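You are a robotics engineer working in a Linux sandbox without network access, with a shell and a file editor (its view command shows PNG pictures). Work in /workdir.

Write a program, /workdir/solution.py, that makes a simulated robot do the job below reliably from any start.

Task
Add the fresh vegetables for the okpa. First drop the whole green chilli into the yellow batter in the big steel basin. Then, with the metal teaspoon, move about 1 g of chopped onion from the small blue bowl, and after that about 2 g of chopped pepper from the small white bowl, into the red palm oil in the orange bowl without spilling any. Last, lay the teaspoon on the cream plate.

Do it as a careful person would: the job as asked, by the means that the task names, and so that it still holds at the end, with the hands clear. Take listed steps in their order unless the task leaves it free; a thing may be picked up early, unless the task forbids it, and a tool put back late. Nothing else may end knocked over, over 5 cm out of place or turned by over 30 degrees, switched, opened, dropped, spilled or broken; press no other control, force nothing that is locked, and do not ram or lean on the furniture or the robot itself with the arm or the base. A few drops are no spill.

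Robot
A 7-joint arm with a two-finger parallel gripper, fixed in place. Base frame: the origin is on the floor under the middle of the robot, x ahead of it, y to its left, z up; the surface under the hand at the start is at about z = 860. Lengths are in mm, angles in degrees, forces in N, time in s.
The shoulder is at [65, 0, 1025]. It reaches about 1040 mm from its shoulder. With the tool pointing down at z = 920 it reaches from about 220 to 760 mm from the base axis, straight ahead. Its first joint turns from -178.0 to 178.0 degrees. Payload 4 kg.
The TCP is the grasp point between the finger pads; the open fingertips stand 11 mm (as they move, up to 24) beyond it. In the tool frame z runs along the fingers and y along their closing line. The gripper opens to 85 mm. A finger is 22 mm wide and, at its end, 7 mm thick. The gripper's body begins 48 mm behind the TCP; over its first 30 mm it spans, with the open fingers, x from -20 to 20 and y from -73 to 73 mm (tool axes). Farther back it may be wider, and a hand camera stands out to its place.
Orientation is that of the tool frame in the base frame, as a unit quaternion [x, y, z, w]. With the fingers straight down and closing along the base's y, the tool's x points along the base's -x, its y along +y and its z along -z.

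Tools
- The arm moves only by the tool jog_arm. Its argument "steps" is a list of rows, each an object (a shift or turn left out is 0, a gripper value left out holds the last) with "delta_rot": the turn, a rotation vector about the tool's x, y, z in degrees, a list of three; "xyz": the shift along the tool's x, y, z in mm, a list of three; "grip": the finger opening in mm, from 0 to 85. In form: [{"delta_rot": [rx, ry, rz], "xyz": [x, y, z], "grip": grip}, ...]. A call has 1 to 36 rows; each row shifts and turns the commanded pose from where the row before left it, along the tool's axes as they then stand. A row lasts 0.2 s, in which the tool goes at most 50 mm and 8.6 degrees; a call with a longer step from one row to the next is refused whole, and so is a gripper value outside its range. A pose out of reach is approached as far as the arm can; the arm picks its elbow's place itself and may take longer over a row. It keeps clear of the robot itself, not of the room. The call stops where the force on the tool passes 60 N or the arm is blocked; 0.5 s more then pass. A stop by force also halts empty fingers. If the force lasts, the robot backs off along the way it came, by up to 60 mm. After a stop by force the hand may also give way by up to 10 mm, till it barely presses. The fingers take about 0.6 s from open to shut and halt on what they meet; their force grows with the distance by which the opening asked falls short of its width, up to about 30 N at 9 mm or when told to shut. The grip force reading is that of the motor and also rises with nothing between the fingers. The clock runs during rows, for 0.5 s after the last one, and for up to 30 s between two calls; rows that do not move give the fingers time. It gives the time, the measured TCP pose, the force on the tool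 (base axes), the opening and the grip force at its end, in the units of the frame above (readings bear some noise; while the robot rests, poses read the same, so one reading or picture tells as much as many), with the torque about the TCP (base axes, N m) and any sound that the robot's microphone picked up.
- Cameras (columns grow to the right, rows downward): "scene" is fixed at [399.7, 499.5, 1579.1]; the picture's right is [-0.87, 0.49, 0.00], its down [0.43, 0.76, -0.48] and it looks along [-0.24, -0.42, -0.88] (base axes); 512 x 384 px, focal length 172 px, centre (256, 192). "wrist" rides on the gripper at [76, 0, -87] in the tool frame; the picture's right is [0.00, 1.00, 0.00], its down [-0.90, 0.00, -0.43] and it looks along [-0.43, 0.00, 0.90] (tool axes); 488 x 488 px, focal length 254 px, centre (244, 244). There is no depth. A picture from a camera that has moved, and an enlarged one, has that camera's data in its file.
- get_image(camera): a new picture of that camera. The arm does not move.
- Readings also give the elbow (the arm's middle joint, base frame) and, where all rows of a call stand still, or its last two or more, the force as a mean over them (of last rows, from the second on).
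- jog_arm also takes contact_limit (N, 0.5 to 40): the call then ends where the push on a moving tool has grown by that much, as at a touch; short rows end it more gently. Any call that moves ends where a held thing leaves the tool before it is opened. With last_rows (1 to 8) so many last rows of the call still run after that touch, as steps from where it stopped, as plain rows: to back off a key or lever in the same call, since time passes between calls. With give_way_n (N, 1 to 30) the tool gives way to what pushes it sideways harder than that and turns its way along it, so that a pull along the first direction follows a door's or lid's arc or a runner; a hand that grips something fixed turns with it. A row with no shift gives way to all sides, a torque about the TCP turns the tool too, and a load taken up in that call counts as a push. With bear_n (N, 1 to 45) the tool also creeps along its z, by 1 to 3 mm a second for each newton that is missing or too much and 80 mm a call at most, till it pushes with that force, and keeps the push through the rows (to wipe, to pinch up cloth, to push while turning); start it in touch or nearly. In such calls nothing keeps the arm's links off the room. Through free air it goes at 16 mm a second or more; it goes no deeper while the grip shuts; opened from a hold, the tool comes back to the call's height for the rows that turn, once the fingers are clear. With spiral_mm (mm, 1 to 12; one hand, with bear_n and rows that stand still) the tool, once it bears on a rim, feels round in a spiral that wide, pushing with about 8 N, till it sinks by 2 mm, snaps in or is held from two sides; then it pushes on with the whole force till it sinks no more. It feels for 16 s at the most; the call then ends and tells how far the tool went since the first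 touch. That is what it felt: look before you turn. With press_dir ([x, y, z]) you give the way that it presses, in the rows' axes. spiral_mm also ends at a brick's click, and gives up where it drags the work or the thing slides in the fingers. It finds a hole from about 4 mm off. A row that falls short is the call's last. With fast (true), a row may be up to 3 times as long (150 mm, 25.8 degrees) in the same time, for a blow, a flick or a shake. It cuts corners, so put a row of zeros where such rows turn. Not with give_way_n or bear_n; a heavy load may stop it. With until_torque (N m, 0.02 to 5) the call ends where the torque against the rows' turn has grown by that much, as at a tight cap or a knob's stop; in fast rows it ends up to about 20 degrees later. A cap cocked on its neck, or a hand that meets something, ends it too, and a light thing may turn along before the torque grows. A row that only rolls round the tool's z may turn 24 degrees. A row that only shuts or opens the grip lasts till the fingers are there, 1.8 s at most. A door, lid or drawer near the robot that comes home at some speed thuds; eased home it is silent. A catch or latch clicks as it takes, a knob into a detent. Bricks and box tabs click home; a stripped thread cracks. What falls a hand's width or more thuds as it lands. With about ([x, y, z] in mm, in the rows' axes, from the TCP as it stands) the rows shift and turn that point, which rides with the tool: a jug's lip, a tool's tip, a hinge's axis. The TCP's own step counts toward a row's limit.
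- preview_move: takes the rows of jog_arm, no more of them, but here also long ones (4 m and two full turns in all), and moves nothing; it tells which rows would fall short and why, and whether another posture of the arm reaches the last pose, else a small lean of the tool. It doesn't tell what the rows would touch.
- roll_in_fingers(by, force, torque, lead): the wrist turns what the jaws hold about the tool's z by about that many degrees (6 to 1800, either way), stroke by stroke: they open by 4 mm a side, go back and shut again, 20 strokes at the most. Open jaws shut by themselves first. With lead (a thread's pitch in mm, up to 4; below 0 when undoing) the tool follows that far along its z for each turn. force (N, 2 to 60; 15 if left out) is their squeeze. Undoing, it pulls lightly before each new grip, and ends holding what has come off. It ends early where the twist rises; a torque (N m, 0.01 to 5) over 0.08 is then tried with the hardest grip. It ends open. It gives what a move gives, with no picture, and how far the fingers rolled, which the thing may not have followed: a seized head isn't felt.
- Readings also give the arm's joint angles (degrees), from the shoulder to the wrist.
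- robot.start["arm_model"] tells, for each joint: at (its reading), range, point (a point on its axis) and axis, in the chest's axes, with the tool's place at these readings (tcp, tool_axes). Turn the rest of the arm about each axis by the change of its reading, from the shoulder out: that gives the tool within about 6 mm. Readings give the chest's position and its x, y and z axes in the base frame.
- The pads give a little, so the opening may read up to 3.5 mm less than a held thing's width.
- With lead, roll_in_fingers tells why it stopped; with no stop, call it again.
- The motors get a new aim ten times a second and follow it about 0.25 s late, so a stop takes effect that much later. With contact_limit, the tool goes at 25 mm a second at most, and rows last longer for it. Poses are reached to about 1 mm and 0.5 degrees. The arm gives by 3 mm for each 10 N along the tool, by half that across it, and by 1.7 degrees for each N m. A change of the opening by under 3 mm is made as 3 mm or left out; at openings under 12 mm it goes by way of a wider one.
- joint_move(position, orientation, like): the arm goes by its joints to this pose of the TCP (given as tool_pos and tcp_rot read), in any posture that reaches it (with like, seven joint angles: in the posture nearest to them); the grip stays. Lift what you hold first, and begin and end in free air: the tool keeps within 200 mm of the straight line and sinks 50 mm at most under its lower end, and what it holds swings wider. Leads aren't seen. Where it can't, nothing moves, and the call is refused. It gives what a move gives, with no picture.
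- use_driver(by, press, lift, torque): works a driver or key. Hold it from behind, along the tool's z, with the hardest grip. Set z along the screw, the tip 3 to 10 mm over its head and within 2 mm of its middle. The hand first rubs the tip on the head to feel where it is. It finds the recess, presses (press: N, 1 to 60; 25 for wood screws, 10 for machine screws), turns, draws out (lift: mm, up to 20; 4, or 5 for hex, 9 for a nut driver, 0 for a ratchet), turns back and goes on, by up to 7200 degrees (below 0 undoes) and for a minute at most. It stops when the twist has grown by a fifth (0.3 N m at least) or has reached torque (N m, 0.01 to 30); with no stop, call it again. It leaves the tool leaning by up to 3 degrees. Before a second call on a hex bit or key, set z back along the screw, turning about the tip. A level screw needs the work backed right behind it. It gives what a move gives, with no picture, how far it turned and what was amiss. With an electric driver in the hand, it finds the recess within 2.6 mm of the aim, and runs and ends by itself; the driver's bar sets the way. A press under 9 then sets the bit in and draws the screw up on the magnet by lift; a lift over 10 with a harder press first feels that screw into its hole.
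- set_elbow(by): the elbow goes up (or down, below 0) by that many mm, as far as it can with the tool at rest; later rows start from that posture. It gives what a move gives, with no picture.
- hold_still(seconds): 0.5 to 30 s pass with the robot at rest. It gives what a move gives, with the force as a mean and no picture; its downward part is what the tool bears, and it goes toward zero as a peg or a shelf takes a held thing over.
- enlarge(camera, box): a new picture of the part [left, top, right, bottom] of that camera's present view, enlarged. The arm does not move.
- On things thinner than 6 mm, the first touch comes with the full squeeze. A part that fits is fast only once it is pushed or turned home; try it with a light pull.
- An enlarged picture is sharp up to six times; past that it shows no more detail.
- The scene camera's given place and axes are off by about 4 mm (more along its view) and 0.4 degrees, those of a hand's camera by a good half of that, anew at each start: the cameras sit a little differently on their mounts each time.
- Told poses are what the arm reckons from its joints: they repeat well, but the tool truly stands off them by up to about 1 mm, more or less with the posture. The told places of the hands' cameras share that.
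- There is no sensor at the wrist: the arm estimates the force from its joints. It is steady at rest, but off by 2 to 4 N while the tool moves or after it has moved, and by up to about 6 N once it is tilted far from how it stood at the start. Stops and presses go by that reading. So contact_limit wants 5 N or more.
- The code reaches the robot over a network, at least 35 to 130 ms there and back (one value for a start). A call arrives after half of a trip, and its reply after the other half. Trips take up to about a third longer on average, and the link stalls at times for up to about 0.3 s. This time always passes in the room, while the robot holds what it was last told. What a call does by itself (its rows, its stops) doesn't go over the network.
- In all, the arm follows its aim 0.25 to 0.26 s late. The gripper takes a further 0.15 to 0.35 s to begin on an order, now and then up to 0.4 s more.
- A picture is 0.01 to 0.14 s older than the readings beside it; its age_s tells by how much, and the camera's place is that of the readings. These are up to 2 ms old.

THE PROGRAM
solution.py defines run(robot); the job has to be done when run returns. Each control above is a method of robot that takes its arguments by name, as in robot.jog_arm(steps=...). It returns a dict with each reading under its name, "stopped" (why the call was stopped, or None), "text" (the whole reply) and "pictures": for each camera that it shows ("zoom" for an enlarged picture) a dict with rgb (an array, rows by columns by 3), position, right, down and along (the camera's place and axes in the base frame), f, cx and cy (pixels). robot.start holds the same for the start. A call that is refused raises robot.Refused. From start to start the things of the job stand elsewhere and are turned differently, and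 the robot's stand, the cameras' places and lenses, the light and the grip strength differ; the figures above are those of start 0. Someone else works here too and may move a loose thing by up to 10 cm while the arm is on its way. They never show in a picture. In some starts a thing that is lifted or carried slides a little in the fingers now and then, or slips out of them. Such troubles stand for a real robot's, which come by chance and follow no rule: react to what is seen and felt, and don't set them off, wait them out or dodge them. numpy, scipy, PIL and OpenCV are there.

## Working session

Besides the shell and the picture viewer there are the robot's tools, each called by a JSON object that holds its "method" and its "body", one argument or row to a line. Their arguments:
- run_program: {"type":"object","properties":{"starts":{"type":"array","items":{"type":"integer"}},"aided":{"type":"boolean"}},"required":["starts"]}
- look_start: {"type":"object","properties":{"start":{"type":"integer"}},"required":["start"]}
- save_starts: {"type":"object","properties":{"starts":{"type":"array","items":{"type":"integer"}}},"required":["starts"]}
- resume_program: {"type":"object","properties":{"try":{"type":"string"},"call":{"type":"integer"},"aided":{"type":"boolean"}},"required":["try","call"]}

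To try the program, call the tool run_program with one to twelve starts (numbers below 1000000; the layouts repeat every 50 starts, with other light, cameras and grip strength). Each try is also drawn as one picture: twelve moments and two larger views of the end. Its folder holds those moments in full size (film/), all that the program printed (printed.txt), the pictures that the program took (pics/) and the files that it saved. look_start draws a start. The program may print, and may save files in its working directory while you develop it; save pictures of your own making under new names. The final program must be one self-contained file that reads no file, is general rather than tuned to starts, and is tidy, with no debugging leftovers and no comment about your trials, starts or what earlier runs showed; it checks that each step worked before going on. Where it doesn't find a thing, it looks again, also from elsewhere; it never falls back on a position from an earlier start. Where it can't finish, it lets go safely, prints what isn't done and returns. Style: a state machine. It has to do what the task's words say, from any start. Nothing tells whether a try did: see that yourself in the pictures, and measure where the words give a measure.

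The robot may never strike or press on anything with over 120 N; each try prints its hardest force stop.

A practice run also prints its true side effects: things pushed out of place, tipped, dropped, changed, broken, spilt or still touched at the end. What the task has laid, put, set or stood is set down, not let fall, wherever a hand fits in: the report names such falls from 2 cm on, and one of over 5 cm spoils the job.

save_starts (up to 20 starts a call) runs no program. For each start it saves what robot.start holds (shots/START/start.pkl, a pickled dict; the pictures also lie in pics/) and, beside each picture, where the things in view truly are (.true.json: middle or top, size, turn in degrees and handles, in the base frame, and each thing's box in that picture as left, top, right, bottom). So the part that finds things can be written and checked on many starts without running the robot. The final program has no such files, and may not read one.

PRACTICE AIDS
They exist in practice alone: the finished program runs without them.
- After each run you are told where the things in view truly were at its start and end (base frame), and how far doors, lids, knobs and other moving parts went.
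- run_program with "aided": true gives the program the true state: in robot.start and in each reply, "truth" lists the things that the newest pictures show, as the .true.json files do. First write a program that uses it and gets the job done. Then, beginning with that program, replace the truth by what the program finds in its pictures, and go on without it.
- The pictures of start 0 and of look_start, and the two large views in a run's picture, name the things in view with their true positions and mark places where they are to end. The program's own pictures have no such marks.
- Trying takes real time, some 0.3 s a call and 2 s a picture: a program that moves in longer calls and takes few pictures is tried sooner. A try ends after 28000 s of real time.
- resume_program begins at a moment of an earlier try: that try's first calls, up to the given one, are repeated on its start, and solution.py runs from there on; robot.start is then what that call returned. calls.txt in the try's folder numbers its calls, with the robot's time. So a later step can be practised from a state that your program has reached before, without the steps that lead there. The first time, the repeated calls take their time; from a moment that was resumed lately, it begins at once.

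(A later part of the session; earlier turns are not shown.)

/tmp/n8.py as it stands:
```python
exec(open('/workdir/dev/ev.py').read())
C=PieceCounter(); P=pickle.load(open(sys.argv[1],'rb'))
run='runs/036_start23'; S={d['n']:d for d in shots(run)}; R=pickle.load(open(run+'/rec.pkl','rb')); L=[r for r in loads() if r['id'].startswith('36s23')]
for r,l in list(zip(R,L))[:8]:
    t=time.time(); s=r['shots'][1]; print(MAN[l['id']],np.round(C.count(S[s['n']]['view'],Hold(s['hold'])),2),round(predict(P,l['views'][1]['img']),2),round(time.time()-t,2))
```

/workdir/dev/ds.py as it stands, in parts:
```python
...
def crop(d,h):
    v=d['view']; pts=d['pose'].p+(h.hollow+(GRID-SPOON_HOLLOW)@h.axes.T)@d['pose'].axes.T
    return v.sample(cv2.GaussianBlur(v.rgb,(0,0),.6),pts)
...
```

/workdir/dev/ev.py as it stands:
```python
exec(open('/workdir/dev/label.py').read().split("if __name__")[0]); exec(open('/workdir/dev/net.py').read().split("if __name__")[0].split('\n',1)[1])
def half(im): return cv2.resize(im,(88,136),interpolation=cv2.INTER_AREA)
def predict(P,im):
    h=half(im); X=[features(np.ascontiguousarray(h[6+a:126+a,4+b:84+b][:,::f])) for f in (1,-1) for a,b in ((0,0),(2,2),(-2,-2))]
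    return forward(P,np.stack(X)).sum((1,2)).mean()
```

View /workdir/runs/045_start2/pics/000_scene.png

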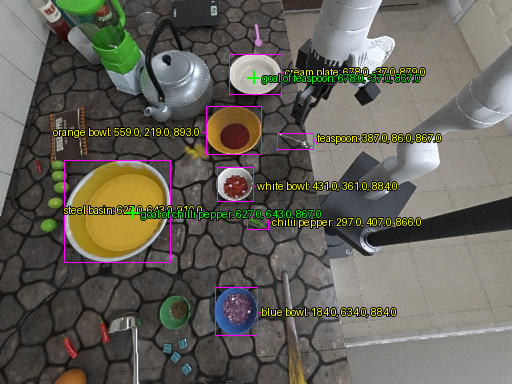

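View /workdir/runs/044_start2/film.png

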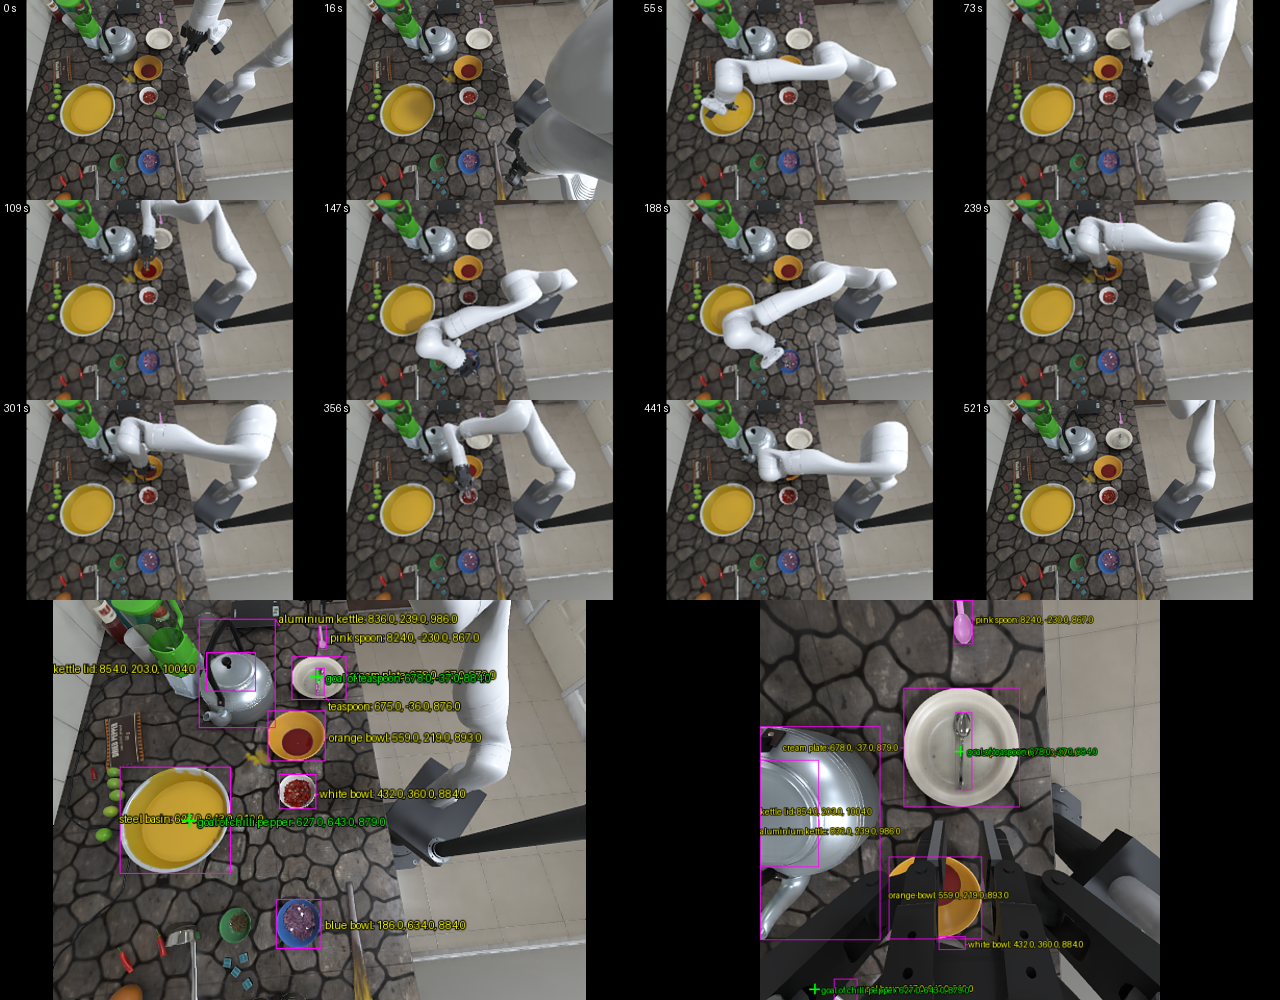

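```bash
cd /workdir && ls runs/044_start2/pics | grep png | tr '\n' ' '; echo; sed -n 1,140p runs/044_start2/log.txt | cut -c1-150
```

```text
000_scene.png 000_wrist.png 001_scene.png 007_wrist.png 008_zoom.png 011_wrist.png 012_zoom.png 016_wrist.png 017_zoom.png 020_wrist.png 021_zoom.png 022_scene.png 027_zoom.png 032_wrist.png 039_wrist.png 043_wrist.png 053_zoom.png 057_wrist.png 062_wrist.png 067_wrist.png 071_wrist.png 072_zoom.png 074_wrist.png 075_zoom.png 080_wrist.png 084_wrist.png 085_zoom.png 090_wrist.png 094_wrist.png 095_zoom.png 097_wrist.png 098_zoom.png 102_wrist.png 106_wrist.png 107_zoom.png 111_wrist.png 115_wrist.png 116_zoom.png 119_wrist.png 120_zoom.png 124_wrist.png 128_wrist.png 129_zoom.png 134_wrist.png 138_wrist.png 139_zoom.png 141_wrist.png 142_zoom.png 147_wrist.png 150_wrist.png 151_zoom.png 156_wrist.png 159_wrist.png 160_zoom.png 163_wrist.png 164_zoom.png 168_wrist.png 172_wrist.png 173_zoom.png 177_wrist.png 181_wrist.png 182_zoom.png 184_wrist.png 185_zoom.png 189_wrist.png 193_wrist.png 194_zoom.png 196_wrist.png 197_zoom.png 201_wrist.png 205_wrist.png 206_zoom.png 208_wrist.png 209_zoom.png 213_wrist.png 217_wrist.png 218_zoom.png 222_wrist.png 225_wrist.png 226_zoom.png 229_wrist.png 230_zoom.png 234_wrist.png 237_wrist.png 238_zoom.png 243_wrist.png 246_wrist.png 247_zoom.png 249_wrist.png 250_zoom.png 254_wrist.png 258_wrist.png 259_zoom.png 263_wrist.png 266_wrist.png 267_zoom.png 270_wrist.png 271_zoom.png 275_wrist.png 278_wrist.png 279_zoom.png 284_wrist.png 287_wrist.png 288_zoom.png 290_wrist.png 291_zoom.png 295_wrist.png 299_wrist.png 300_zoom.png 304_wrist.png 307_wrist.png 308_zoom.png 310_wrist.png 311_zoom.png 316_wrist.png 319_wrist.png 320_zoom.png 324_wrist.png 327_wrist.png 328_zoom.png 331_wrist.png 332_zoom.png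 336_wrist.png 339_wrist.png 340_zoom.png 344_wrist.png 348_wrist.png 349_zoom.png 351_wrist.png 352_zoom.png 356_wrist.png 359_wrist.png 360_zoom.png 364_wrist.png 372_zoom.png 
  #1 picture
SURVEY load 0 {}
  #2 t2.8 rows 8 [ 394  221 1180] 123 9 0 F [-2  1  0] w 85.1 j [31 13  7 97]  
  #3 joint_move t4.7 [ 14  14 -16  68  -6 100  92] None
  #5 t7.7 rows 12 [ 522  -87 1226] 86 12 -7 F [-1  1  0] w 85.1 j [-20  20   0 101]  
  #6 picture
  #7 picture
  #9 t10.4 rows 10 [ 499  172 1224] 117 11 -7 F [ 0 -1 -2] w 85.1 j [  6  21 -12  97]  
  #10 picture
  #11 picture
  #13 t13.1 rows 10 [ 340  378 1226] 149 11 -7 F [-1 -2 -1] w 85.1 j [ 33  22 -21  95]  
  #14 picture
  #15 picture
  #17 t15.6 rows 8 [  98  469 1227] -178 11 -8 F [ 0 -1  0] w 85.1 j [ 60  23 -32  92]  
  #18 picture
  #19 picture
  #20 picture
    fit_spoon r-8 q0.63 err [-4.2  0.6 -7. ] tilt 0
    fit_spoon r-2 q0.69 err [ 434.7 -312.7   -7. ] tilt 0
    fit_spoon r-9 q0.58 err [ 431.6 -315.7   -7. ] tilt 0
    fit_spoon r8 q0.39 err [176.6  61.4  -7. ] tilt 0
    fit_spoon r-7 q0.74 err [-3.2  1.2 -7. ] tilt 0
    fit_spoon r-7 q0.33 err [  0.5 -56.4  -7. ] tilt 0
    fit_spoon r0 q0.22 err [ 224.9 -109.1   -7. ] tilt 0
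    fit_spoon r-3 q0.26 err [ 213. -113.   -7.] tilt 0
    fit_spoon r-8 q0.45 err [106.3 206.5  -7. ] tilt 0
    fit_spoon r-1 q0.52 err [-2.9 -1.1 -7. ] tilt 0
    fit_spoon r-6 q0.36 err [261.7 481.8  -7. ] tilt 0
    fit_spoon r-3 q0.43 err [194.2 238.9  -7. ] tilt 0
    fit_spoon r1 q0.65 err [-2.3 -2.  -7. ] tilt 0
    fit_spoon r-9 q0.39 err [ 85.6 105.3  -7. ] tilt 0
    fit_spoon r13 q0.40 err [111.2  56.8  -7. ] tilt 0
    fit_spoon r-12 q0.26 err [106.1 201.8  -7. ] tilt 0
    fit_spoon r-14 q0.45 err [143.5 650.   -7. ] tilt 0
    fit_spoon r2 q0.36 err [-346.6  183.1   -7. ] tilt 0
    fit_spoon r15 q0.53 err [137.5 569.8  -7. ] tilt 0
    fit_spoon r6 q0.35 err [142.6 512.9  -7. ] tilt 0
    fit_spoon r-9 q0.29 err [-274.4  180.5   -7. ] tilt 0
    fit_spoon r11 q0.25 err [-247.4  293.    -7. ] tilt 0
    fit_spoon r-8 q0.30 err [-103.9  399.1   -7. ] tilt 0
    fit_spoon r5 q0.33 err [-104.3  259.6   -7. ] tilt 0
    fit_spoon r-10 q0.41 err [-320.3  445.    -7. ] tilt 0
    fit_spoon r-10 q0.40 err [-340.7  460.7   -7. ] tilt 0
    fit_spoon r-9 q0.45 err [-378.8  498.8   -7. ] tilt 0
    fit_spoon r-14 q0.38 err [-373.7  170.2   -7. ] tilt 0
    fit_spoon r-9 q0.39 err [-317.6  439.5   -7. ] tilt 0
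    fit_spoon r-11 q0.29 err [-373.8  170.2   -7. ] tilt 0
    fit_spoon r11 q0.37 err [-305.8  427.1   -7. ] tilt 0
    fit_spoon r2 q0.28 err [-258.4  183.3   -7. ] tilt 0
    fit_spoon r-7 q0.49 err [-7.1  0.  -7. ] tilt 0
    fit_spoon r-0 q0.68 err [ 425.9 -311.3   -7. ] tilt 0
    fit_spoon r-9 q0.52 err [-311.1  438.5   -7. ] tilt 0
    fit_spoon r8 q0.55 err [363.4 441.6  -7. ] tilt 0
PICK_CHILLI load 0 {}
  #21 t38.9 rows 2 [  98  469 1227] -177 11 -8 F [ 0 -2 -1] w 28.5 j [ 60  23 -33  92]  
  #23 t41.5 rows 10 [ 346  377 1168] 149 12 0 F [-2  0 -1] w 28.5 j [ 33  27 -23  94]  
  #24 picture
  #26 t43.5 rows 6 [ 302  407 1014] -171 0 0 F [-2  0  0] w 28.5 j [ 41  27 -28 118]  
  #27 t44.7 rows 3 [304 407 915] -171 0 0 F [-1 -1 -1] w 28.5 j [ 42  32 -27 115]  
  #28 picture
  #29 t46.5 rows 1 [303 406 884] -171 0 0 F [-1  0 -1] w 28.5 j [ 43  35 -25 114]  
  #30 t47.9 rows 2 [303 406 885] -171 0 0 F [-1  0 -1] w 14.8 j [ 43  34 -25 114]  
  #31 t49.8 rows 6 [ 304  406 1025] -171 0 0 F [-1  0  0] w 14.8 j [ 40  26 -29 119]  
DROP_CHILLI load 0 {}
  #33 t52.8 rows 12 [ 519  458 1210] 108 19 -13 F [-2 -1 -2] w 14.8 j [ 35  38 -14  61]  
  #34 picture
    rim steel basin 0.93 [-3.  -0.7]
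  #36 t55.0 rows 7 [ 614  633 1018] 109 17 -30 F [-1  1 -2] w 14.8 j [48 57 -6 52]  
  #37 picture
  #38 t56.3 rows 3 [616 632 948] 108 17 -30 F [-1  1  0] w 14.8 j [48 58 -3 51]  
  #39 t57.8 rows 2 [614 633 946] 108 17 -30 F [-1  1  0] w 38.4 j [48 58 -3 51]  
  #40 t59.0 rows 2 [ 615  632 1016] 108 17 -30 F [-1  0  0] w 38.4 j [49 57 -4 53]  
  #41 t60.3 rows 2 [ 615  632 1017] 108 17 -30 F [ 0  0 -1] w 9.1 j [49 57 -4 53]  
PICK_SPOON load 0 {}
  #42 t61.7 rows 2 [ 615  632 1017] 108 17 -30 F [ 0  0 -1] w 20.1 j [49 57 -4 53]  
  #44 t67.1 rows 20 [ 438   99 1167] -167 11 0 F [-1 -2  1] w 20.1 j [ -6  24 -35 167]  
  #45 picture
    fit_spoon r-2 q0.67 err [-0.6 -1.9 -7. ] tilt 0
  #47 t70.1 rows 5 [399  86 977] -167 12 0 F [-2  0  0] w 20.1 j [-11  23 -35 166]  
  #48 t71.1 rows 2 [398  87 916] -167 12 0 F [-1 -1  0] w 20.1 j [ -9  27 -32 164]  
  #49 picture
    fit_spoon r-3 q0.68 err [-0.6 -0.2 -7. ] tilt 0
  #50 t73.0 rows 1 [399  88 887] -167 11 0 F [-1 -1  0] w 20.1 j [ -8  30 -31 162]  
  #51 t74.4 rows 2 [399  88 887] -167 11 0 F [-1 -1  0] w 6.8 j [ -8  30 -31 162]  
  #52 t76.4 rows 7 [ 398   88 1007] -167 11 0 F [-1 -1  0] w 6.8 j [-11  20 -35 167]  
  #53 picture
    fit_hold #53 [55  0 29 13  0  1] q0.67 depth 18 | err [0 0 0] pitch 1/1
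SCOOP load 0 {}
  #55 t82.5 rows 24 [255 616 988] 168 12 0 F [ 0 -2  0] w 6.8 j [ 60  56 -27  94]  
  #56 t83.7 rows 3 [256 616 953] 168 12 0 F [ 0 -2  0] w 6.8 j [ 59  57 -27  94]  
  #57 picture
    fit_hold #57 [55  0 30 13  0  0] q0.67 depth 18 | err [ 0 -1  0] pitch 1/1
    rim blue bowl 0.89 [-0.1 -0.8]
  #58 t86.6 rows 8 [221 627 961] 169 -37 0 F [ 0 -1  0] w 6.8 j [90 58 -5 74]  
  #59 t92.3 rows 26 [244 622 962] 168 25 0 F [-2 -2 -2] w 6.8 j [ 55  62 -33  96]  
COUNT load None {}
  #60 picture
    fit_hold #60 [55  0 30 13  0  0] q0.65 depth 18 | err [1 0 0] pitch -12/13
  #61 picture
    pieces #61 [2.93 0.55] [55.12, -0.2, 30.26, 13.05, -0.04, 0.18]
  #62 t95.9 rows 9 [245 621 982] 169 26 0 F [ 0 -1 -2] w 6.8 j [ 55  62 -33  96]  
  #63 picture
    fit_hold #63 [55  0 31 13  0  2] q0.64 depth 19 | err [1 0 1] pitch -13/15
  #64 picture
    pieces #64 [3.02 0.  ] [55.0, -0.22, 31.04, 13.45, 0.01, 1.54]
POUR load 3.001456597128404 {}
  #66 t103.2 rows 30 [515 276 972] -56 27 0 F [-2 -1  0] w 6.8 j [ 71  42  48 -88]  
  #67 t104.4 rows 3 [510 283 968] -56 13 0 F [-1 -2  0] w 6.8 j [ 63  38  42 -81]  
  #68 picture
    fit_hold #68 [55  0 30 12  0 -1] q0.76 depth 18 | err [ 1  0 -1] pitch -1/2
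    rim orange bowl 0.94 [-0.3  0.6]
  #69 t108.8 rows 17 [546 237 993] -56 -63 0 F [ 0  1 -2] w 6.8 j [  4  57   9 -50]  
  #70 t111.5 rows 11 [521 276 994] -56 12 0 F [-1  0 -1] w 6.8 j [ 55  36  32 -84]  
  #71 picture
    fit_hold #71 [55  0 29 12  0  0] q0.77 depth 18 | err [ 0  0 -1] pitch -0/1
  #72 picture
    pieces #72 [0. 0.] [54.8, -0.2, 29.0, 12.06, 0.24, -0.48]
SCOOP load 0 {'onion': 3.0}
  #74 t117.5 rows 23 [112 646 990] -10 11 0 F [-1 -3 -1] w 6.8 j [ 95  55  18 -96]  
  #75 t118.8 rows 3 [112 647 954] -10 11 0 F [-1 -2  0] w 6.8 j [ 96  55  18 -96]  
  #76 picture
    fit_hold #76 [55  0 29 12  0  1] q0.69 depth 19 | err [0 1 0] pitch 0/1
    rim blue bowl 0.85 [0.7 0.4]
  #77 t121.3 rows 8 [149 641 961] -11 -37 0 F [-2 -2 -1] w 6.8 j [ 64  57  -4 -75]  
  #78 t127.9 rows 26 [125 646 961] -10 24 0 F [ 0 -1  0] w 6.8 j [101  59  25 -98]  
COUNT load None {'onion': 3.0}
  #79 picture
    fit_hold #79 [55  0 30 12  0 -2] q0.68 depth 19 | err [0 0 0] pitch -12/13
  #80 picture
    pieces #80 [4.73 1.63] [54.52, -0.22, 29.74, 12.26, -0.05, -1.53]
  #81 t130.7 rows 9 [122 646 985] -10 25 0 F [ 1 -1 -2] w 6.8 j [101  60  25 -97]  
  #82 picture
    fit_hold #82 [55  0 32 13  0 -1] q0.65 depth 20 | err [0 0 1] pitch -13/14
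  #83 picture
    pieces #83 [6.49 0.  ] [54.83, -0.25, 31.58, 13.34, 0.05, -1.06]
PUT_BACK load 6.046691865622888 {'onion': 3.0}
  #85 t132.1 rows 1 [115 648 976] -11 27 0 F [ 0 -1 -2] w 6.8 j [102  61  26 -99]  
  #86 t133.5 rows 4 [107 650 949] -10 13 0 F [-1  0 -2] w 6.8 j [ 97  57  20 -97]  
  #87 picture
    fit_hold #87 [55  0 31 13  0  0] q0.60 depth 19 | err [1 0 1] pitch 0/1
```

```bash
cd /workdir && python - <<'E'
from PIL import Image, ImageDraw
import glob
names=['067','074','080','084','102','111','124','128','147','156','168','172','189','213','222','234','243','254','263','275','284','295','304','316','324','336','344','356','364']
ims=[]
for n in names:
    f=glob.glob('runs/044_start2/pics/%s_wrist.png'%n)
    im=Image.open(f[0]).convert('RGB').crop((60,0,428,300)); ImageDraw.Draw(im).text((3,3),n,fill=(255,255,0)); ims.append(im)
W,H=368,300
for k,part in enumerate((ims[:15],ims[15:])):
    S=Image.new('RGB',(W*5,H*3))
    for i,im in enumerate(part): S.paste(im,(i%5*W,i//5*H))
    S.save('dev/m%d.png'%k)
E
```

```text
(no output)
```

View /workdir/dev/m0.png

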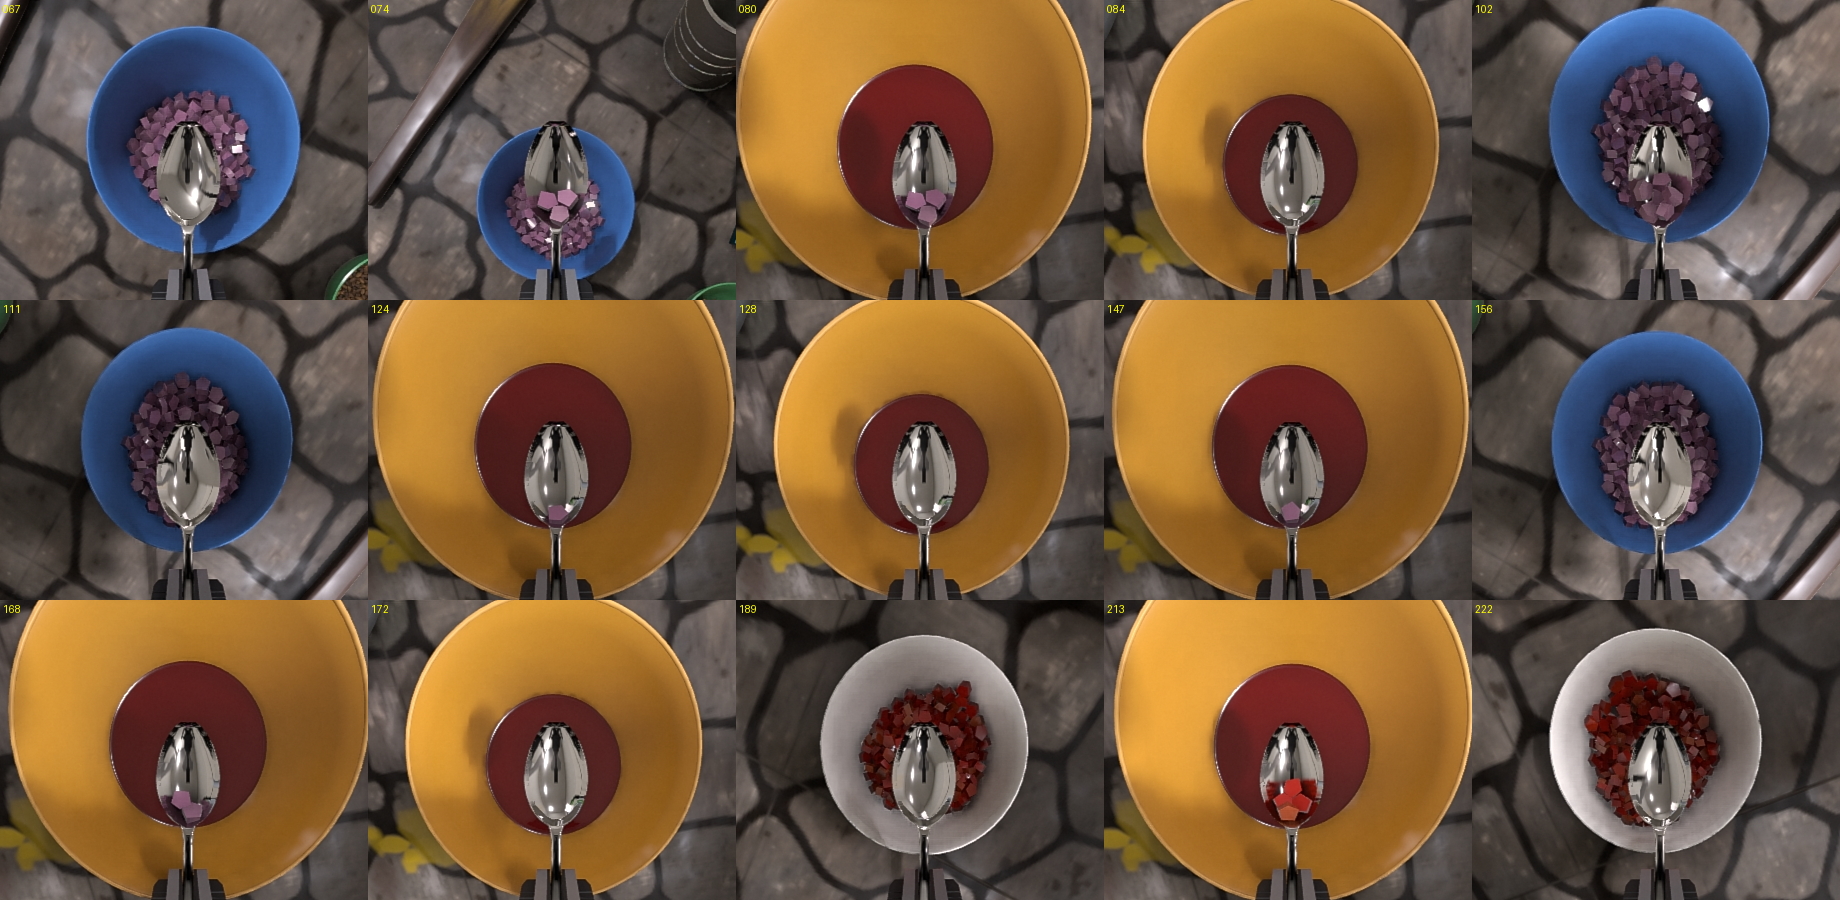

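View /workdir/dev/m1.png

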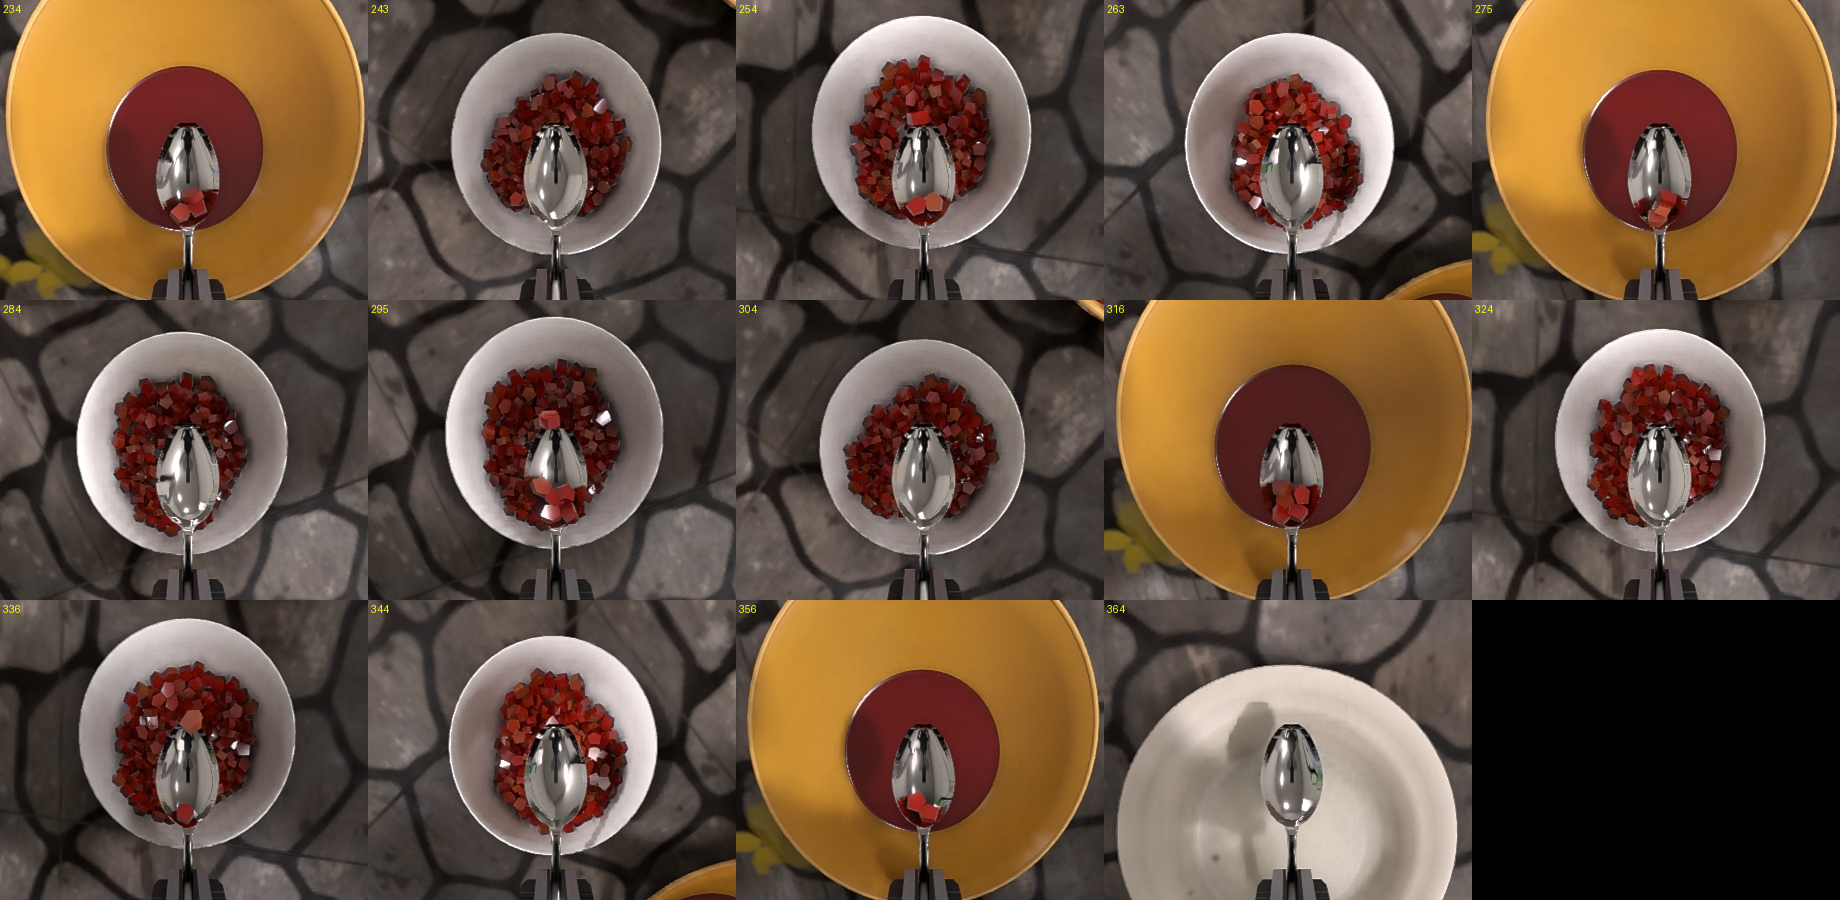

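```bash
cd /workdir && sed -n 36,60p runs/044_start2/calls.txt | cut -c1-110; wc -l runs/044_start2/calls.txt; printf 'def run(robot):\n    robot.hold_still(seconds=1)\n' > solution.py; python /tmp/n8.py data/f2.net
```

```text
36 55.0 s jog_arm
37 55.1 s get_image
38 56.3 s jog_arm
39 57.8 s jog_arm
40 59.0 s jog_arm
41 60.3 s jog_arm
42 61.7 s jog_arm
43 61.7 s preview_move
44 67.1 s jog_arm
45 67.1 s enlarge
46 67.8 s preview_move
47 70.1 s jog_arm
48 71.1 s jog_arm
49 71.1 s get_image
50 73.0 s jog_arm
51 74.4 s jog_arm
52 76.4 s jog_arm
53 76.4 s get_image
54 76.9 s preview_move
55 82.5 s jog_arm
56 83.7 s jog_arm
57 83.8 s get_image
58 86.6 s jog_arm
59 92.3 s jog_arm
60 92.4 s get_image
333 runs/044_start2/calls.txt
4 [4.02 0.  ] 3.98 0.04
5 [4.95 0.  ] 4.95 0.03
1 [1.01 0.  ] 1.02 0.03
3 [3.09 0.  ] 3.06 0.03
2 [2.02 0.99] 2.03 0.03
1 [0.98 0.98] 1.0 0.03
1 [0.99 0.  ] 1.0 0.03
1 [1.02 0.  ] 1.01 0.03
```

{"method": "resume_program", "body": {
  "try": "044_start2",
  "call": 52
}}

```text
start 2: the program ran to its end; ended at 78 s after 1 calls; force stops 0; side effects: teaspoon is still touched; picture: runs/046_start2/film.png
truly, at the start (base frame, mm): chilli pepper middle [297.0, 407.0, 866.0], turned -172.0 degrees; steel basin middle [627.0, 643.0, 910.0], turned -146.0 degrees; teaspoon middle [387.0, 86.0, 867.0], turned -168.0 degrees; blue bowl middle [184.0, 634.0, 884.0], turned 24.0 degrees; orange bowl middle [559.0, 219.0, 893.0], turned -45.0 degrees; white bowl middle [431.0, 361.0, 884.0], turned -45.0 degrees; cream plate middle [678.0, -37.0, 879.0], turned -57.0 degrees
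truly, at the end (base frame, mm): steel basin middle [627.0, 643.0, 910.0], turned -146.0 degrees; teaspoon middle [387.0, 86.0, 988.0], turned -168.0 degrees; blue bowl middle [184.0, 634.0, 884.0], turned 24.0 degrees; orange bowl middle [559.0, 219.0, 893.0], turned -45.0 degrees; white bowl middle [431.0, 361.0, 884.0], turned -45.0 degrees; cream plate middle [678.0, -37.0, 879.0], turned -57.0 degrees
truly, parts that move: left counter cupboard door turns from 0 (shut) to 108 (open) degrees: 0 at the start, 0 to 0 on the way, 0 at the end
```

{"method": "resume_program", "body": {
  "try": "044_start2",
  "call": 189
}}

```text
start 2: the program ran to its end; ended at 303 s after 1 calls; force stops 0; side effects: spilled 2 ml, and the words allow no drop; teaspoon is still touched; something was spilt; picture: runs/047_start2/film.png
truly, at the start (base frame, mm): chilli pepper middle [297.0, 407.0, 866.0], turned -172.0 degrees; steel basin middle [627.0, 643.0, 910.0], turned -146.0 degrees; teaspoon middle [387.0, 86.0, 867.0], turned -168.0 degrees; blue bowl middle [184.0, 634.0, 884.0], turned 24.0 degrees; orange bowl middle [559.0, 219.0, 893.0], turned -45.0 degrees; white bowl middle [431.0, 361.0, 884.0], turned -45.0 degrees; cream plate middle [678.0, -37.0, 879.0], turned -57.0 degrees
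truly, at the end (base frame, mm): steel basin middle [627.0, 643.0, 910.0], turned -146.0 degrees; teaspoon middle [528.0, 267.0, 975.0], turned -56.0 degrees; blue bowl middle [186.0, 634.0, 884.0], turned 24.0 degrees; orange bowl middle [559.0, 219.0, 893.0], turned -45.0 degrees; white bowl middle [432.0, 360.0, 884.0], turned -45.0 degrees; aluminium kettle middle [836.0, 239.0, 986.0], turned 116.0 degrees; kettle lid middle [854.0, 203.0, 1004.0], turned 116.0 degrees
```

{"method": "resume_program", "body": {
  "try": "044_start2",
  "call": 110
}}

```text
start 2: the program ran to its end; ended at 173 s after 1 calls; force stops 0; side effects: teaspoon is still touched; picture: runs/048_start2/film.png
truly, at the start (base frame, mm): chilli pepper middle [297.0, 407.0, 866.0], turned -172.0 degrees; steel basin middle [627.0, 643.0, 910.0], turned -146.0 degrees; teaspoon middle [387.0, 86.0, 867.0], turned -168.0 degrees; blue bowl middle [184.0, 634.0, 884.0], turned 24.0 degrees; orange bowl middle [559.0, 219.0, 893.0], turned -45.0 degrees; white bowl middle [431.0, 361.0, 884.0], turned -45.0 degrees; cream plate middle [678.0, -37.0, 879.0], turned -57.0 degrees
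truly, at the end (base frame, mm): steel basin middle [627.0, 643.0, 910.0], turned -146.0 degrees; teaspoon middle [528.0, 266.0, 975.0], turned -57.0 degrees; blue bowl middle [186.0, 634.0, 884.0], turned 24.0 degrees; orange bowl middle [559.0, 219.0, 893.0], turned -45.0 degrees; white bowl middle [431.0, 361.0, 884.0], turned -45.0 degrees; aluminium kettle middle [836.0, 239.0, 986.0], turned 116.0 degrees; kettle lid middle [854.0, 203.0, 1004.0], turned 116.0 degrees
```

{"method": "resume_program", "body": {
  "try": "044_start2",
  "call": 148
}}

```text
start 2: the program ran to its end; ended at 241 s after 1 calls; force stops 0; side effects: teaspoon is still touched; picture: runs/049_start2/film.png
truly, at the start (base frame, mm): chilli pepper middle [297.0, 407.0, 866.0], turned -172.0 degrees; steel basin middle [627.0, 643.0, 910.0], turned -146.0 degrees; teaspoon middle [387.0, 86.0, 867.0], turned -168.0 degrees; blue bowl middle [184.0, 634.0, 884.0], turned 24.0 degrees; orange bowl middle [559.0, 219.0, 893.0], turned -45.0 degrees; white bowl middle [431.0, 361.0, 884.0], turned -45.0 degrees; cream plate middle [678.0, -37.0, 879.0], turned -57.0 degrees
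truly, at the end (base frame, mm): steel basin middle [627.0, 643.0, 910.0], turned -146.0 degrees; teaspoon middle [528.0, 266.0, 974.0], turned -57.0 degrees; blue bowl middle [186.0, 634.0, 884.0], turned 24.0 degrees; orange bowl middle [559.0, 219.0, 893.0], turned -45.0 degrees; white bowl middle [431.0, 361.0, 884.0], turned -45.0 degrees; aluminium kettle middle [836.0, 239.0, 986.0], turned 116.0 degrees; kettle lid middle [854.0, 203.0, 1004.0], turned 116.0 degrees
```

```bash
cd /workdir && awk '/#109 picture/,/#189 picture/' runs/044_start2/log.txt | cut -c1-130 | grep -v picture
```

```text
    fit_hold #109 [55  0 29 12  0  0] q0.77 depth 18 | err [ 1  0 -1] pitch -0/1
    pieces #110 [0. 0.] [54.85, -0.19, 29.32, 12.26, 0.26, -0.35]
SCOOP load 0 {'onion': 4.0}
  #112 t178.0 rows 30 [258 621 990] 168 12 0 F [ 0 -2 -1] w 6.8 j [ 61  58 -29  93]  
  #113 t179.2 rows 3 [259 620 954] 168 12 0 F [-2  0 -1] w 6.8 j [ 59  58 -29  94]  
    fit_hold #114 [55  0 30 12  0 -2] q0.61 depth 19 | err [1 0 1] pitch -0/1
    rim blue bowl 0.89 [ 0.2 -0.9]
  #115 t181.9 rows 8 [221 627 961] 168 -37 0 F [ 0  1 -1] w 6.8 j [90 58 -7 73]  
  #116 t187.6 rows 26 [245 622 963] 168 24 0 F [-1 -2 -1] w 6.8 j [ 55  62 -34  96]  
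COUNT load None {'onion': 4.0}
    fit_hold #117 [55  0 30 13  0  1] q0.62 depth 18 | err [ 1 -1 -1] pitch -11/12
    pieces #118 [1.06 0.41] [54.85, -0.25, 29.91, 12.9, 0.07, 0.63]
  #119 t190.6 rows 10 [248 620 984] 168 26 0 F [ 0 -2 -1] w 6.8 j [ 54  62 -35  96]  
    fit_hold #120 [55  0 31 14  0  0] q0.62 depth 19 | err [1 0 1] pitch -13/15
    pieces #121 [0.98 0.  ] [54.84, -0.32, 31.25, 13.67, 0.03, -0.37]
POUR load 1.002892724819687 {'onion': 4.0}
  #123 t197.8 rows 30 [520 280 974] -56 27 0 F [-1 -1 -2] w 6.8 j [ 70  42  45 -89]  
  #124 t198.9 rows 3 [514 285 968] -56 13 0 F [-1 -1 -1] w 6.8 j [ 61  38  39 -82]  
    fit_hold #125 [55  0 30 13  0  1] q0.76 depth 18 | err [0 1 0] pitch -1/2
    rim orange bowl 0.94 [0.4 1.3]
  #126 t203.3 rows 17 [548 237 993] -55 -63 0 F [-2  0 -3] w 6.8 j [  4  57   9 -50]  
  #127 t206.0 rows 11 [521 277 996] -55 12 0 F [-1  0 -1] w 6.8 j [ 55  36  32 -83]  
    fit_hold #128 [55  0 29 12  0  0] q0.78 depth 18 | err [1 0 0] pitch -0/2
    pieces #129 [0. 0.] [54.6, -0.3, 29.37, 12.26, 0.36, -0.33]
SCOOP load 0 {'onion': 5.0}
  #131 t212.3 rows 23 [115 648 991] -11 12 0 F [-1 -2 -1] w 6.8 j [ 95  56  18 -96]  
  #132 t213.5 rows 3 [115 646 955] -11 12 0 F [-2 -2  1] w 6.8 j [ 96  55  18 -96]  
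    fit_hold #133 [54  0 30 12  0  1] q0.68 depth 19 | err [0 0 0] pitch 0/2
    rim blue bowl 0.85 [ 0.5 -0.1]
  #134 t216.2 rows 8 [153 640 959] -11 -36 0 F [-1 -2  0] w 6.8 j [ 65  57  -3 -75]  
  #135 t222.1 rows 26 [127 646 962] -11 24 0 F [ 0  0 -2] w 6.8 j [100  59  23 -99]  
COUNT load None {'onion': 5.0}
    fit_hold #136 [54  0 30 13  0  0] q0.74 depth 19 | err [0 0 1] pitch -12/12
    pieces #137 [1.91 0.62] [54.45, -0.35, 30.11, 12.62, 0.24, 0.34]
  #138 t225.0 rows 9 [124 646 985] -11 26 0 F [-3  1 -2] w 6.8 j [101  59  24 -98]  
    fit_hold #139 [54  0 30 13  0  0] q0.67 depth 19 | err [0 0 0] pitch -14/14
    pieces #140 [2.06 0.  ] [54.32, -0.34, 30.26, 12.59, 0.22, -0.07]
POUR load 2.0229999864695887 {'onion': 5.0}
  #142 t230.6 rows 22 [519 278 976] -56 26 0 F [-3  0 -2] w 6.8 j [ 66  40  37 -93]  
  #143 t231.8 rows 3 [516 286 967] -56 12 0 F [ 0 -1 -2] w 6.8 j [ 56  37  31 -85]  
    fit_hold #144 [55  0 30 12  0  0] q0.75 depth 18 | err [0 0 0] pitch -0/2
    rim orange bowl 0.94 [0.2 0.4]
  #145 t236.2 rows 17 [548 236 993] -55 -63 0 F [-1  0 -1] w 6.8 j [  3  57   6 -51]  
  #146 t239.1 rows 11 [521 276 994] -56 12 0 F [-2 -2 -1] w 6.8 j [ 55  36  31 -84]  
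    fit_hold #147 [55  0 29 12  0  0] q0.78 depth 18 | err [ 0  0 -1] pitch -0/2
    pieces #148 [0. 0.] [54.63, -0.32, 29.4, 12.39, 0.35, -0.27]
NEXT_PORTION load 0 {'onion': 7.0}
SCOOP load 0 {'onion': 7.0}
  #150 t242.1 rows 9 [386 419 989] -55 12 0 F [-1 -1 -1] w 6.8 j [  73   38   29 -104]  
  #151 t243.2 rows 3 [387 420 955] -55 11 0 F [-2 -1  0] w 6.8 j [  74   39   28 -104]  
    fit_hold #152 [55  0 31 13  0  2] q0.63 depth 19 | err [1 0 0] pitch 1/2
    rim white bowl 0.91 [0.7 0.2]
  #153 t245.8 rows 8 [412 390 961] -55 -36 0 F [ 0 -1 -1] w 6.8 j [ 35  35  12 -62]  
  #154 t251.9 rows 27 [397 412 962] -55 24 0 F [-1 -2 -3] w 6.8 j [  80   45   35 -107]  
COUNT load None {'onion': 7.0}
    fit_hold #155 [54  0 30 13  0  2] q0.77 depth 19 | err [0 0 0] pitch -12/13
    pieces #156 [0.01 0.  ] [54.23, -0.28, 30.44, 12.77, 0.18, 1.85]
  #157 t254.7 rows 9 [396 413 984] -55 26 0 F [-4  0 -1] w 6.8 j [  81   45   36 -108]  
    fit_hold #158 [54  0 30 13  0  1] q0.72 depth 19 | err [0 0 0] pitch -14/15
    pieces #159 [0. 0.] [54.25, -0.34, 30.44, 12.8, 0.17, 1.21]
SCOOP load 0 {'onion': 7.0}
  #161 t257.2 rows 6 [361 381 990] -16 12 0 F [0 0 0] w 6.8 j [ 76  25  24 -71]  
  #162 t259.1 rows 3 [362 381 957] -15 12 0 F [0 1 0] w 6.8 j [ 75  27  23 -71]  
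    fit_hold #163 [55  0 31 13  1  3] q0.67 depth 19 | err [ 1  1 -1] pitch 1/2
    rim white bowl 0.92 [0.2 0.1]
  #164 t261.7 rows 8 [389 373 963] -15 -40 0 F [-1 -1 -1] w 6.8 j [ 36  48  10 -40]  
  #165 t267.8 rows 28 [373 377 962] -15 25 0 F [0 0 0] w 6.8 j [ 90  29  36 -80]  
COUNT load None {'onion': 7.0}
    fit_hold #166 [54  0 31 13  0  0] q0.82 depth 19 | err [1 0 0] pitch -12/13
    pieces #167 [0.01 0.  ] [54.37, -0.28, 30.6, 12.73, 0.31, 0.33]
  #168 t270.8 rows 9 [369 378 984] -16 26 0 F [ 0 -1  0] w 6.8 j [ 92  27  37 -81]  
    fit_hold #169 [54  0 30 13  0 -1] q0.77 depth 19 | err [0 0 1] pitch -14/15
    pieces #170 [0. 0.] [54.37, -0.31, 30.45, 12.62, 0.2, -0.98]
SCOOP load 0 {'onion': 7.0}
  #172 t274.9 rows 15 [437 288 990] 94 12 0 F [-2  1 -2] w 6.8 j [ 16  22 -19  63]  
  #173 t276.0 rows 3 [436 288 955] 93 12 0 F [-1  1  0] w 6.8 j [ 17  25 -19  62]  
    fit_hold #174 [54  0 31 14  0  0] q0.61 depth 19 | err [ 0 -1  0] pitch 1/2
    rim white bowl 0.93 [-1.   0.2]
  #175 t278.7 rows 8 [434 318 963] 94 -39 0 F [-3 -3  0] w 6.8 j [53 51 -5 37]  
  #176 t284.9 rows 28 [436 299 963] 94 25 0 F [ 0  0 -2] w 6.8 j [  0  26 -32  74]  
COUNT load None {'onion': 7.0}
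    fit_hold #177 [54  0 31 13  0  1] q0.77 depth 19 | err [0 0 0] pitch -12/13
    pieces #178 [3.07 0.92] [53.83, -0.41, 30.92, 13.04, 0.2, 1.42]
  #179 t287.6 rows 9 [437 297 985] 94 26 0 F [ 0  0 -2] w 6.8 j [ -1  24 -33  75]  
    fit_hold #180 [54  0 31 13  0  2] q0.71 depth 19 | err [0 0 0] pitch -14/15
    pieces #181 [3.98 0.02] [54.19, -0.32, 30.76, 13.05, 0.18, 2.11]
POUR load 3.7502660589448036 {'onion': 7.0}
  #183 t292.9 rows 20 [519 278 974] -56 27 0 F [ 0 -1 -2] w 6.8 j [ 71  43  48 -87]  
  #184 t294.1 rows 3 [515 284 968] -56 12 0 F [-2 -1  1] w 6.8 j [ 62  39  42 -80]  
    fit_hold #185 [55  0 31 13  1  1] q0.75 depth 19 | err [0 0 0] pitch 0/3
    rim orange bowl 0.95 [0.6 1.3]
  #186 t298.2 rows 16 [548 237 994] -56 -62 0 F [-1 -1 -2] w 6.8 j [  5  56  10 -51]  
  #187 t301.0 rows 11 [521 276 996] -56 13 0 F [ 0 -1 -1] w 6.8 j [ 56  36  33 -83]  
    fit_hold #188 [54  0 30 13  1  0] q0.77 depth 18 | err [1 1 0] pitch -0/3
```

{"method": "resume_program", "body": {
  "try": "044_start2",
  "call": 170
}}

```text
start 2: the program ran to its end; ended at 273 s after 1 calls; force stops 0; side effects: spilled 2 ml, and the words allow no drop; teaspoon is still touched; something was spilt; picture: runs/050_start2/film.png
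truly, at the start (base frame, mm): chilli pepper middle [297.0, 407.0, 866.0], turned -172.0 degrees; steel basin middle [627.0, 643.0, 910.0], turned -146.0 degrees; teaspoon middle [387.0, 86.0, 867.0], turned -168.0 degrees; blue bowl middle [184.0, 634.0, 884.0], turned 24.0 degrees; orange bowl middle [559.0, 219.0, 893.0], turned -45.0 degrees; white bowl middle [431.0, 361.0, 884.0], turned -45.0 degrees; cream plate middle [678.0, -37.0, 879.0], turned -57.0 degrees
truly, at the end (base frame, mm): steel basin middle [627.0, 643.0, 910.0], turned -146.0 degrees; teaspoon middle [385.0, 374.0, 968.0], turned -16.0 degrees; blue bowl middle [186.0, 634.0, 884.0], turned 24.0 degrees; orange bowl middle [559.0, 219.0, 893.0], turned -45.0 degrees; white bowl middle [432.0, 360.0, 884.0], turned -45.0 degrees; cream plate middle [678.0, -37.0, 879.0], turned -57.0 degrees; small green bowl middle [311.0, 750.0, 878.0], turned -45.0 degrees
```

{"method": "resume_program", "body": {
  "try": "044_start2",
  "call": 159
}}

```text
start 2: the program ran to its end; ended at 257 s after 1 calls; force stops 0; side effects: teaspoon is still touched; picture: runs/051_start2/film.png
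truly, at the start (base frame, mm): chilli pepper middle [297.0, 407.0, 866.0], turned -172.0 degrees; steel basin middle [627.0, 643.0, 910.0], turned -146.0 degrees; teaspoon middle [387.0, 86.0, 867.0], turned -168.0 degrees; blue bowl middle [184.0, 634.0, 884.0], turned 24.0 degrees; orange bowl middle [559.0, 219.0, 893.0], turned -45.0 degrees; white bowl middle [431.0, 361.0, 884.0], turned -45.0 degrees; cream plate middle [678.0, -37.0, 879.0], turned -57.0 degrees
truly, at the end (base frame, mm): steel basin middle [627.0, 643.0, 910.0], turned -146.0 degrees; teaspoon middle [405.0, 399.0, 968.0], turned -56.0 degrees; blue bowl middle [186.0, 634.0, 884.0], turned 24.0 degrees; orange bowl middle [559.0, 219.0, 893.0], turned -45.0 degrees; white bowl middle [431.0, 361.0, 884.0], turned -45.0 degrees; cream plate middle [678.0, -37.0, 879.0], turned -57.0 degrees; small green bowl middle [311.0, 750.0, 878.0], turned -45.0 degrees; wrapped seasoning cube middle [240.0, 799.0, 865.0], turned -33.0 degrees
```

```bash
cd /workdir && python - <<'E'
from PIL import Image, ImageDraw
import glob
names=['177','181','184','189','193','196','201','205']
ims=[]
for n in names:
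    f=glob.glob('runs/044_start2/pics/%s_wrist.png'%n)
    im=Image.open(f[0]).convert('RGB'); ImageDraw.Draw(im).text((3,3),n,fill=(255,255,0)); ims.append(im)
W,H=488,400
S=Image.new('RGB',(W*4,H*2))
for i,im in enumerate(ims): S.paste(im,(i%4*W,i//4*H))
S.save('dev/m.png')
E
```

```text
(no output)
```

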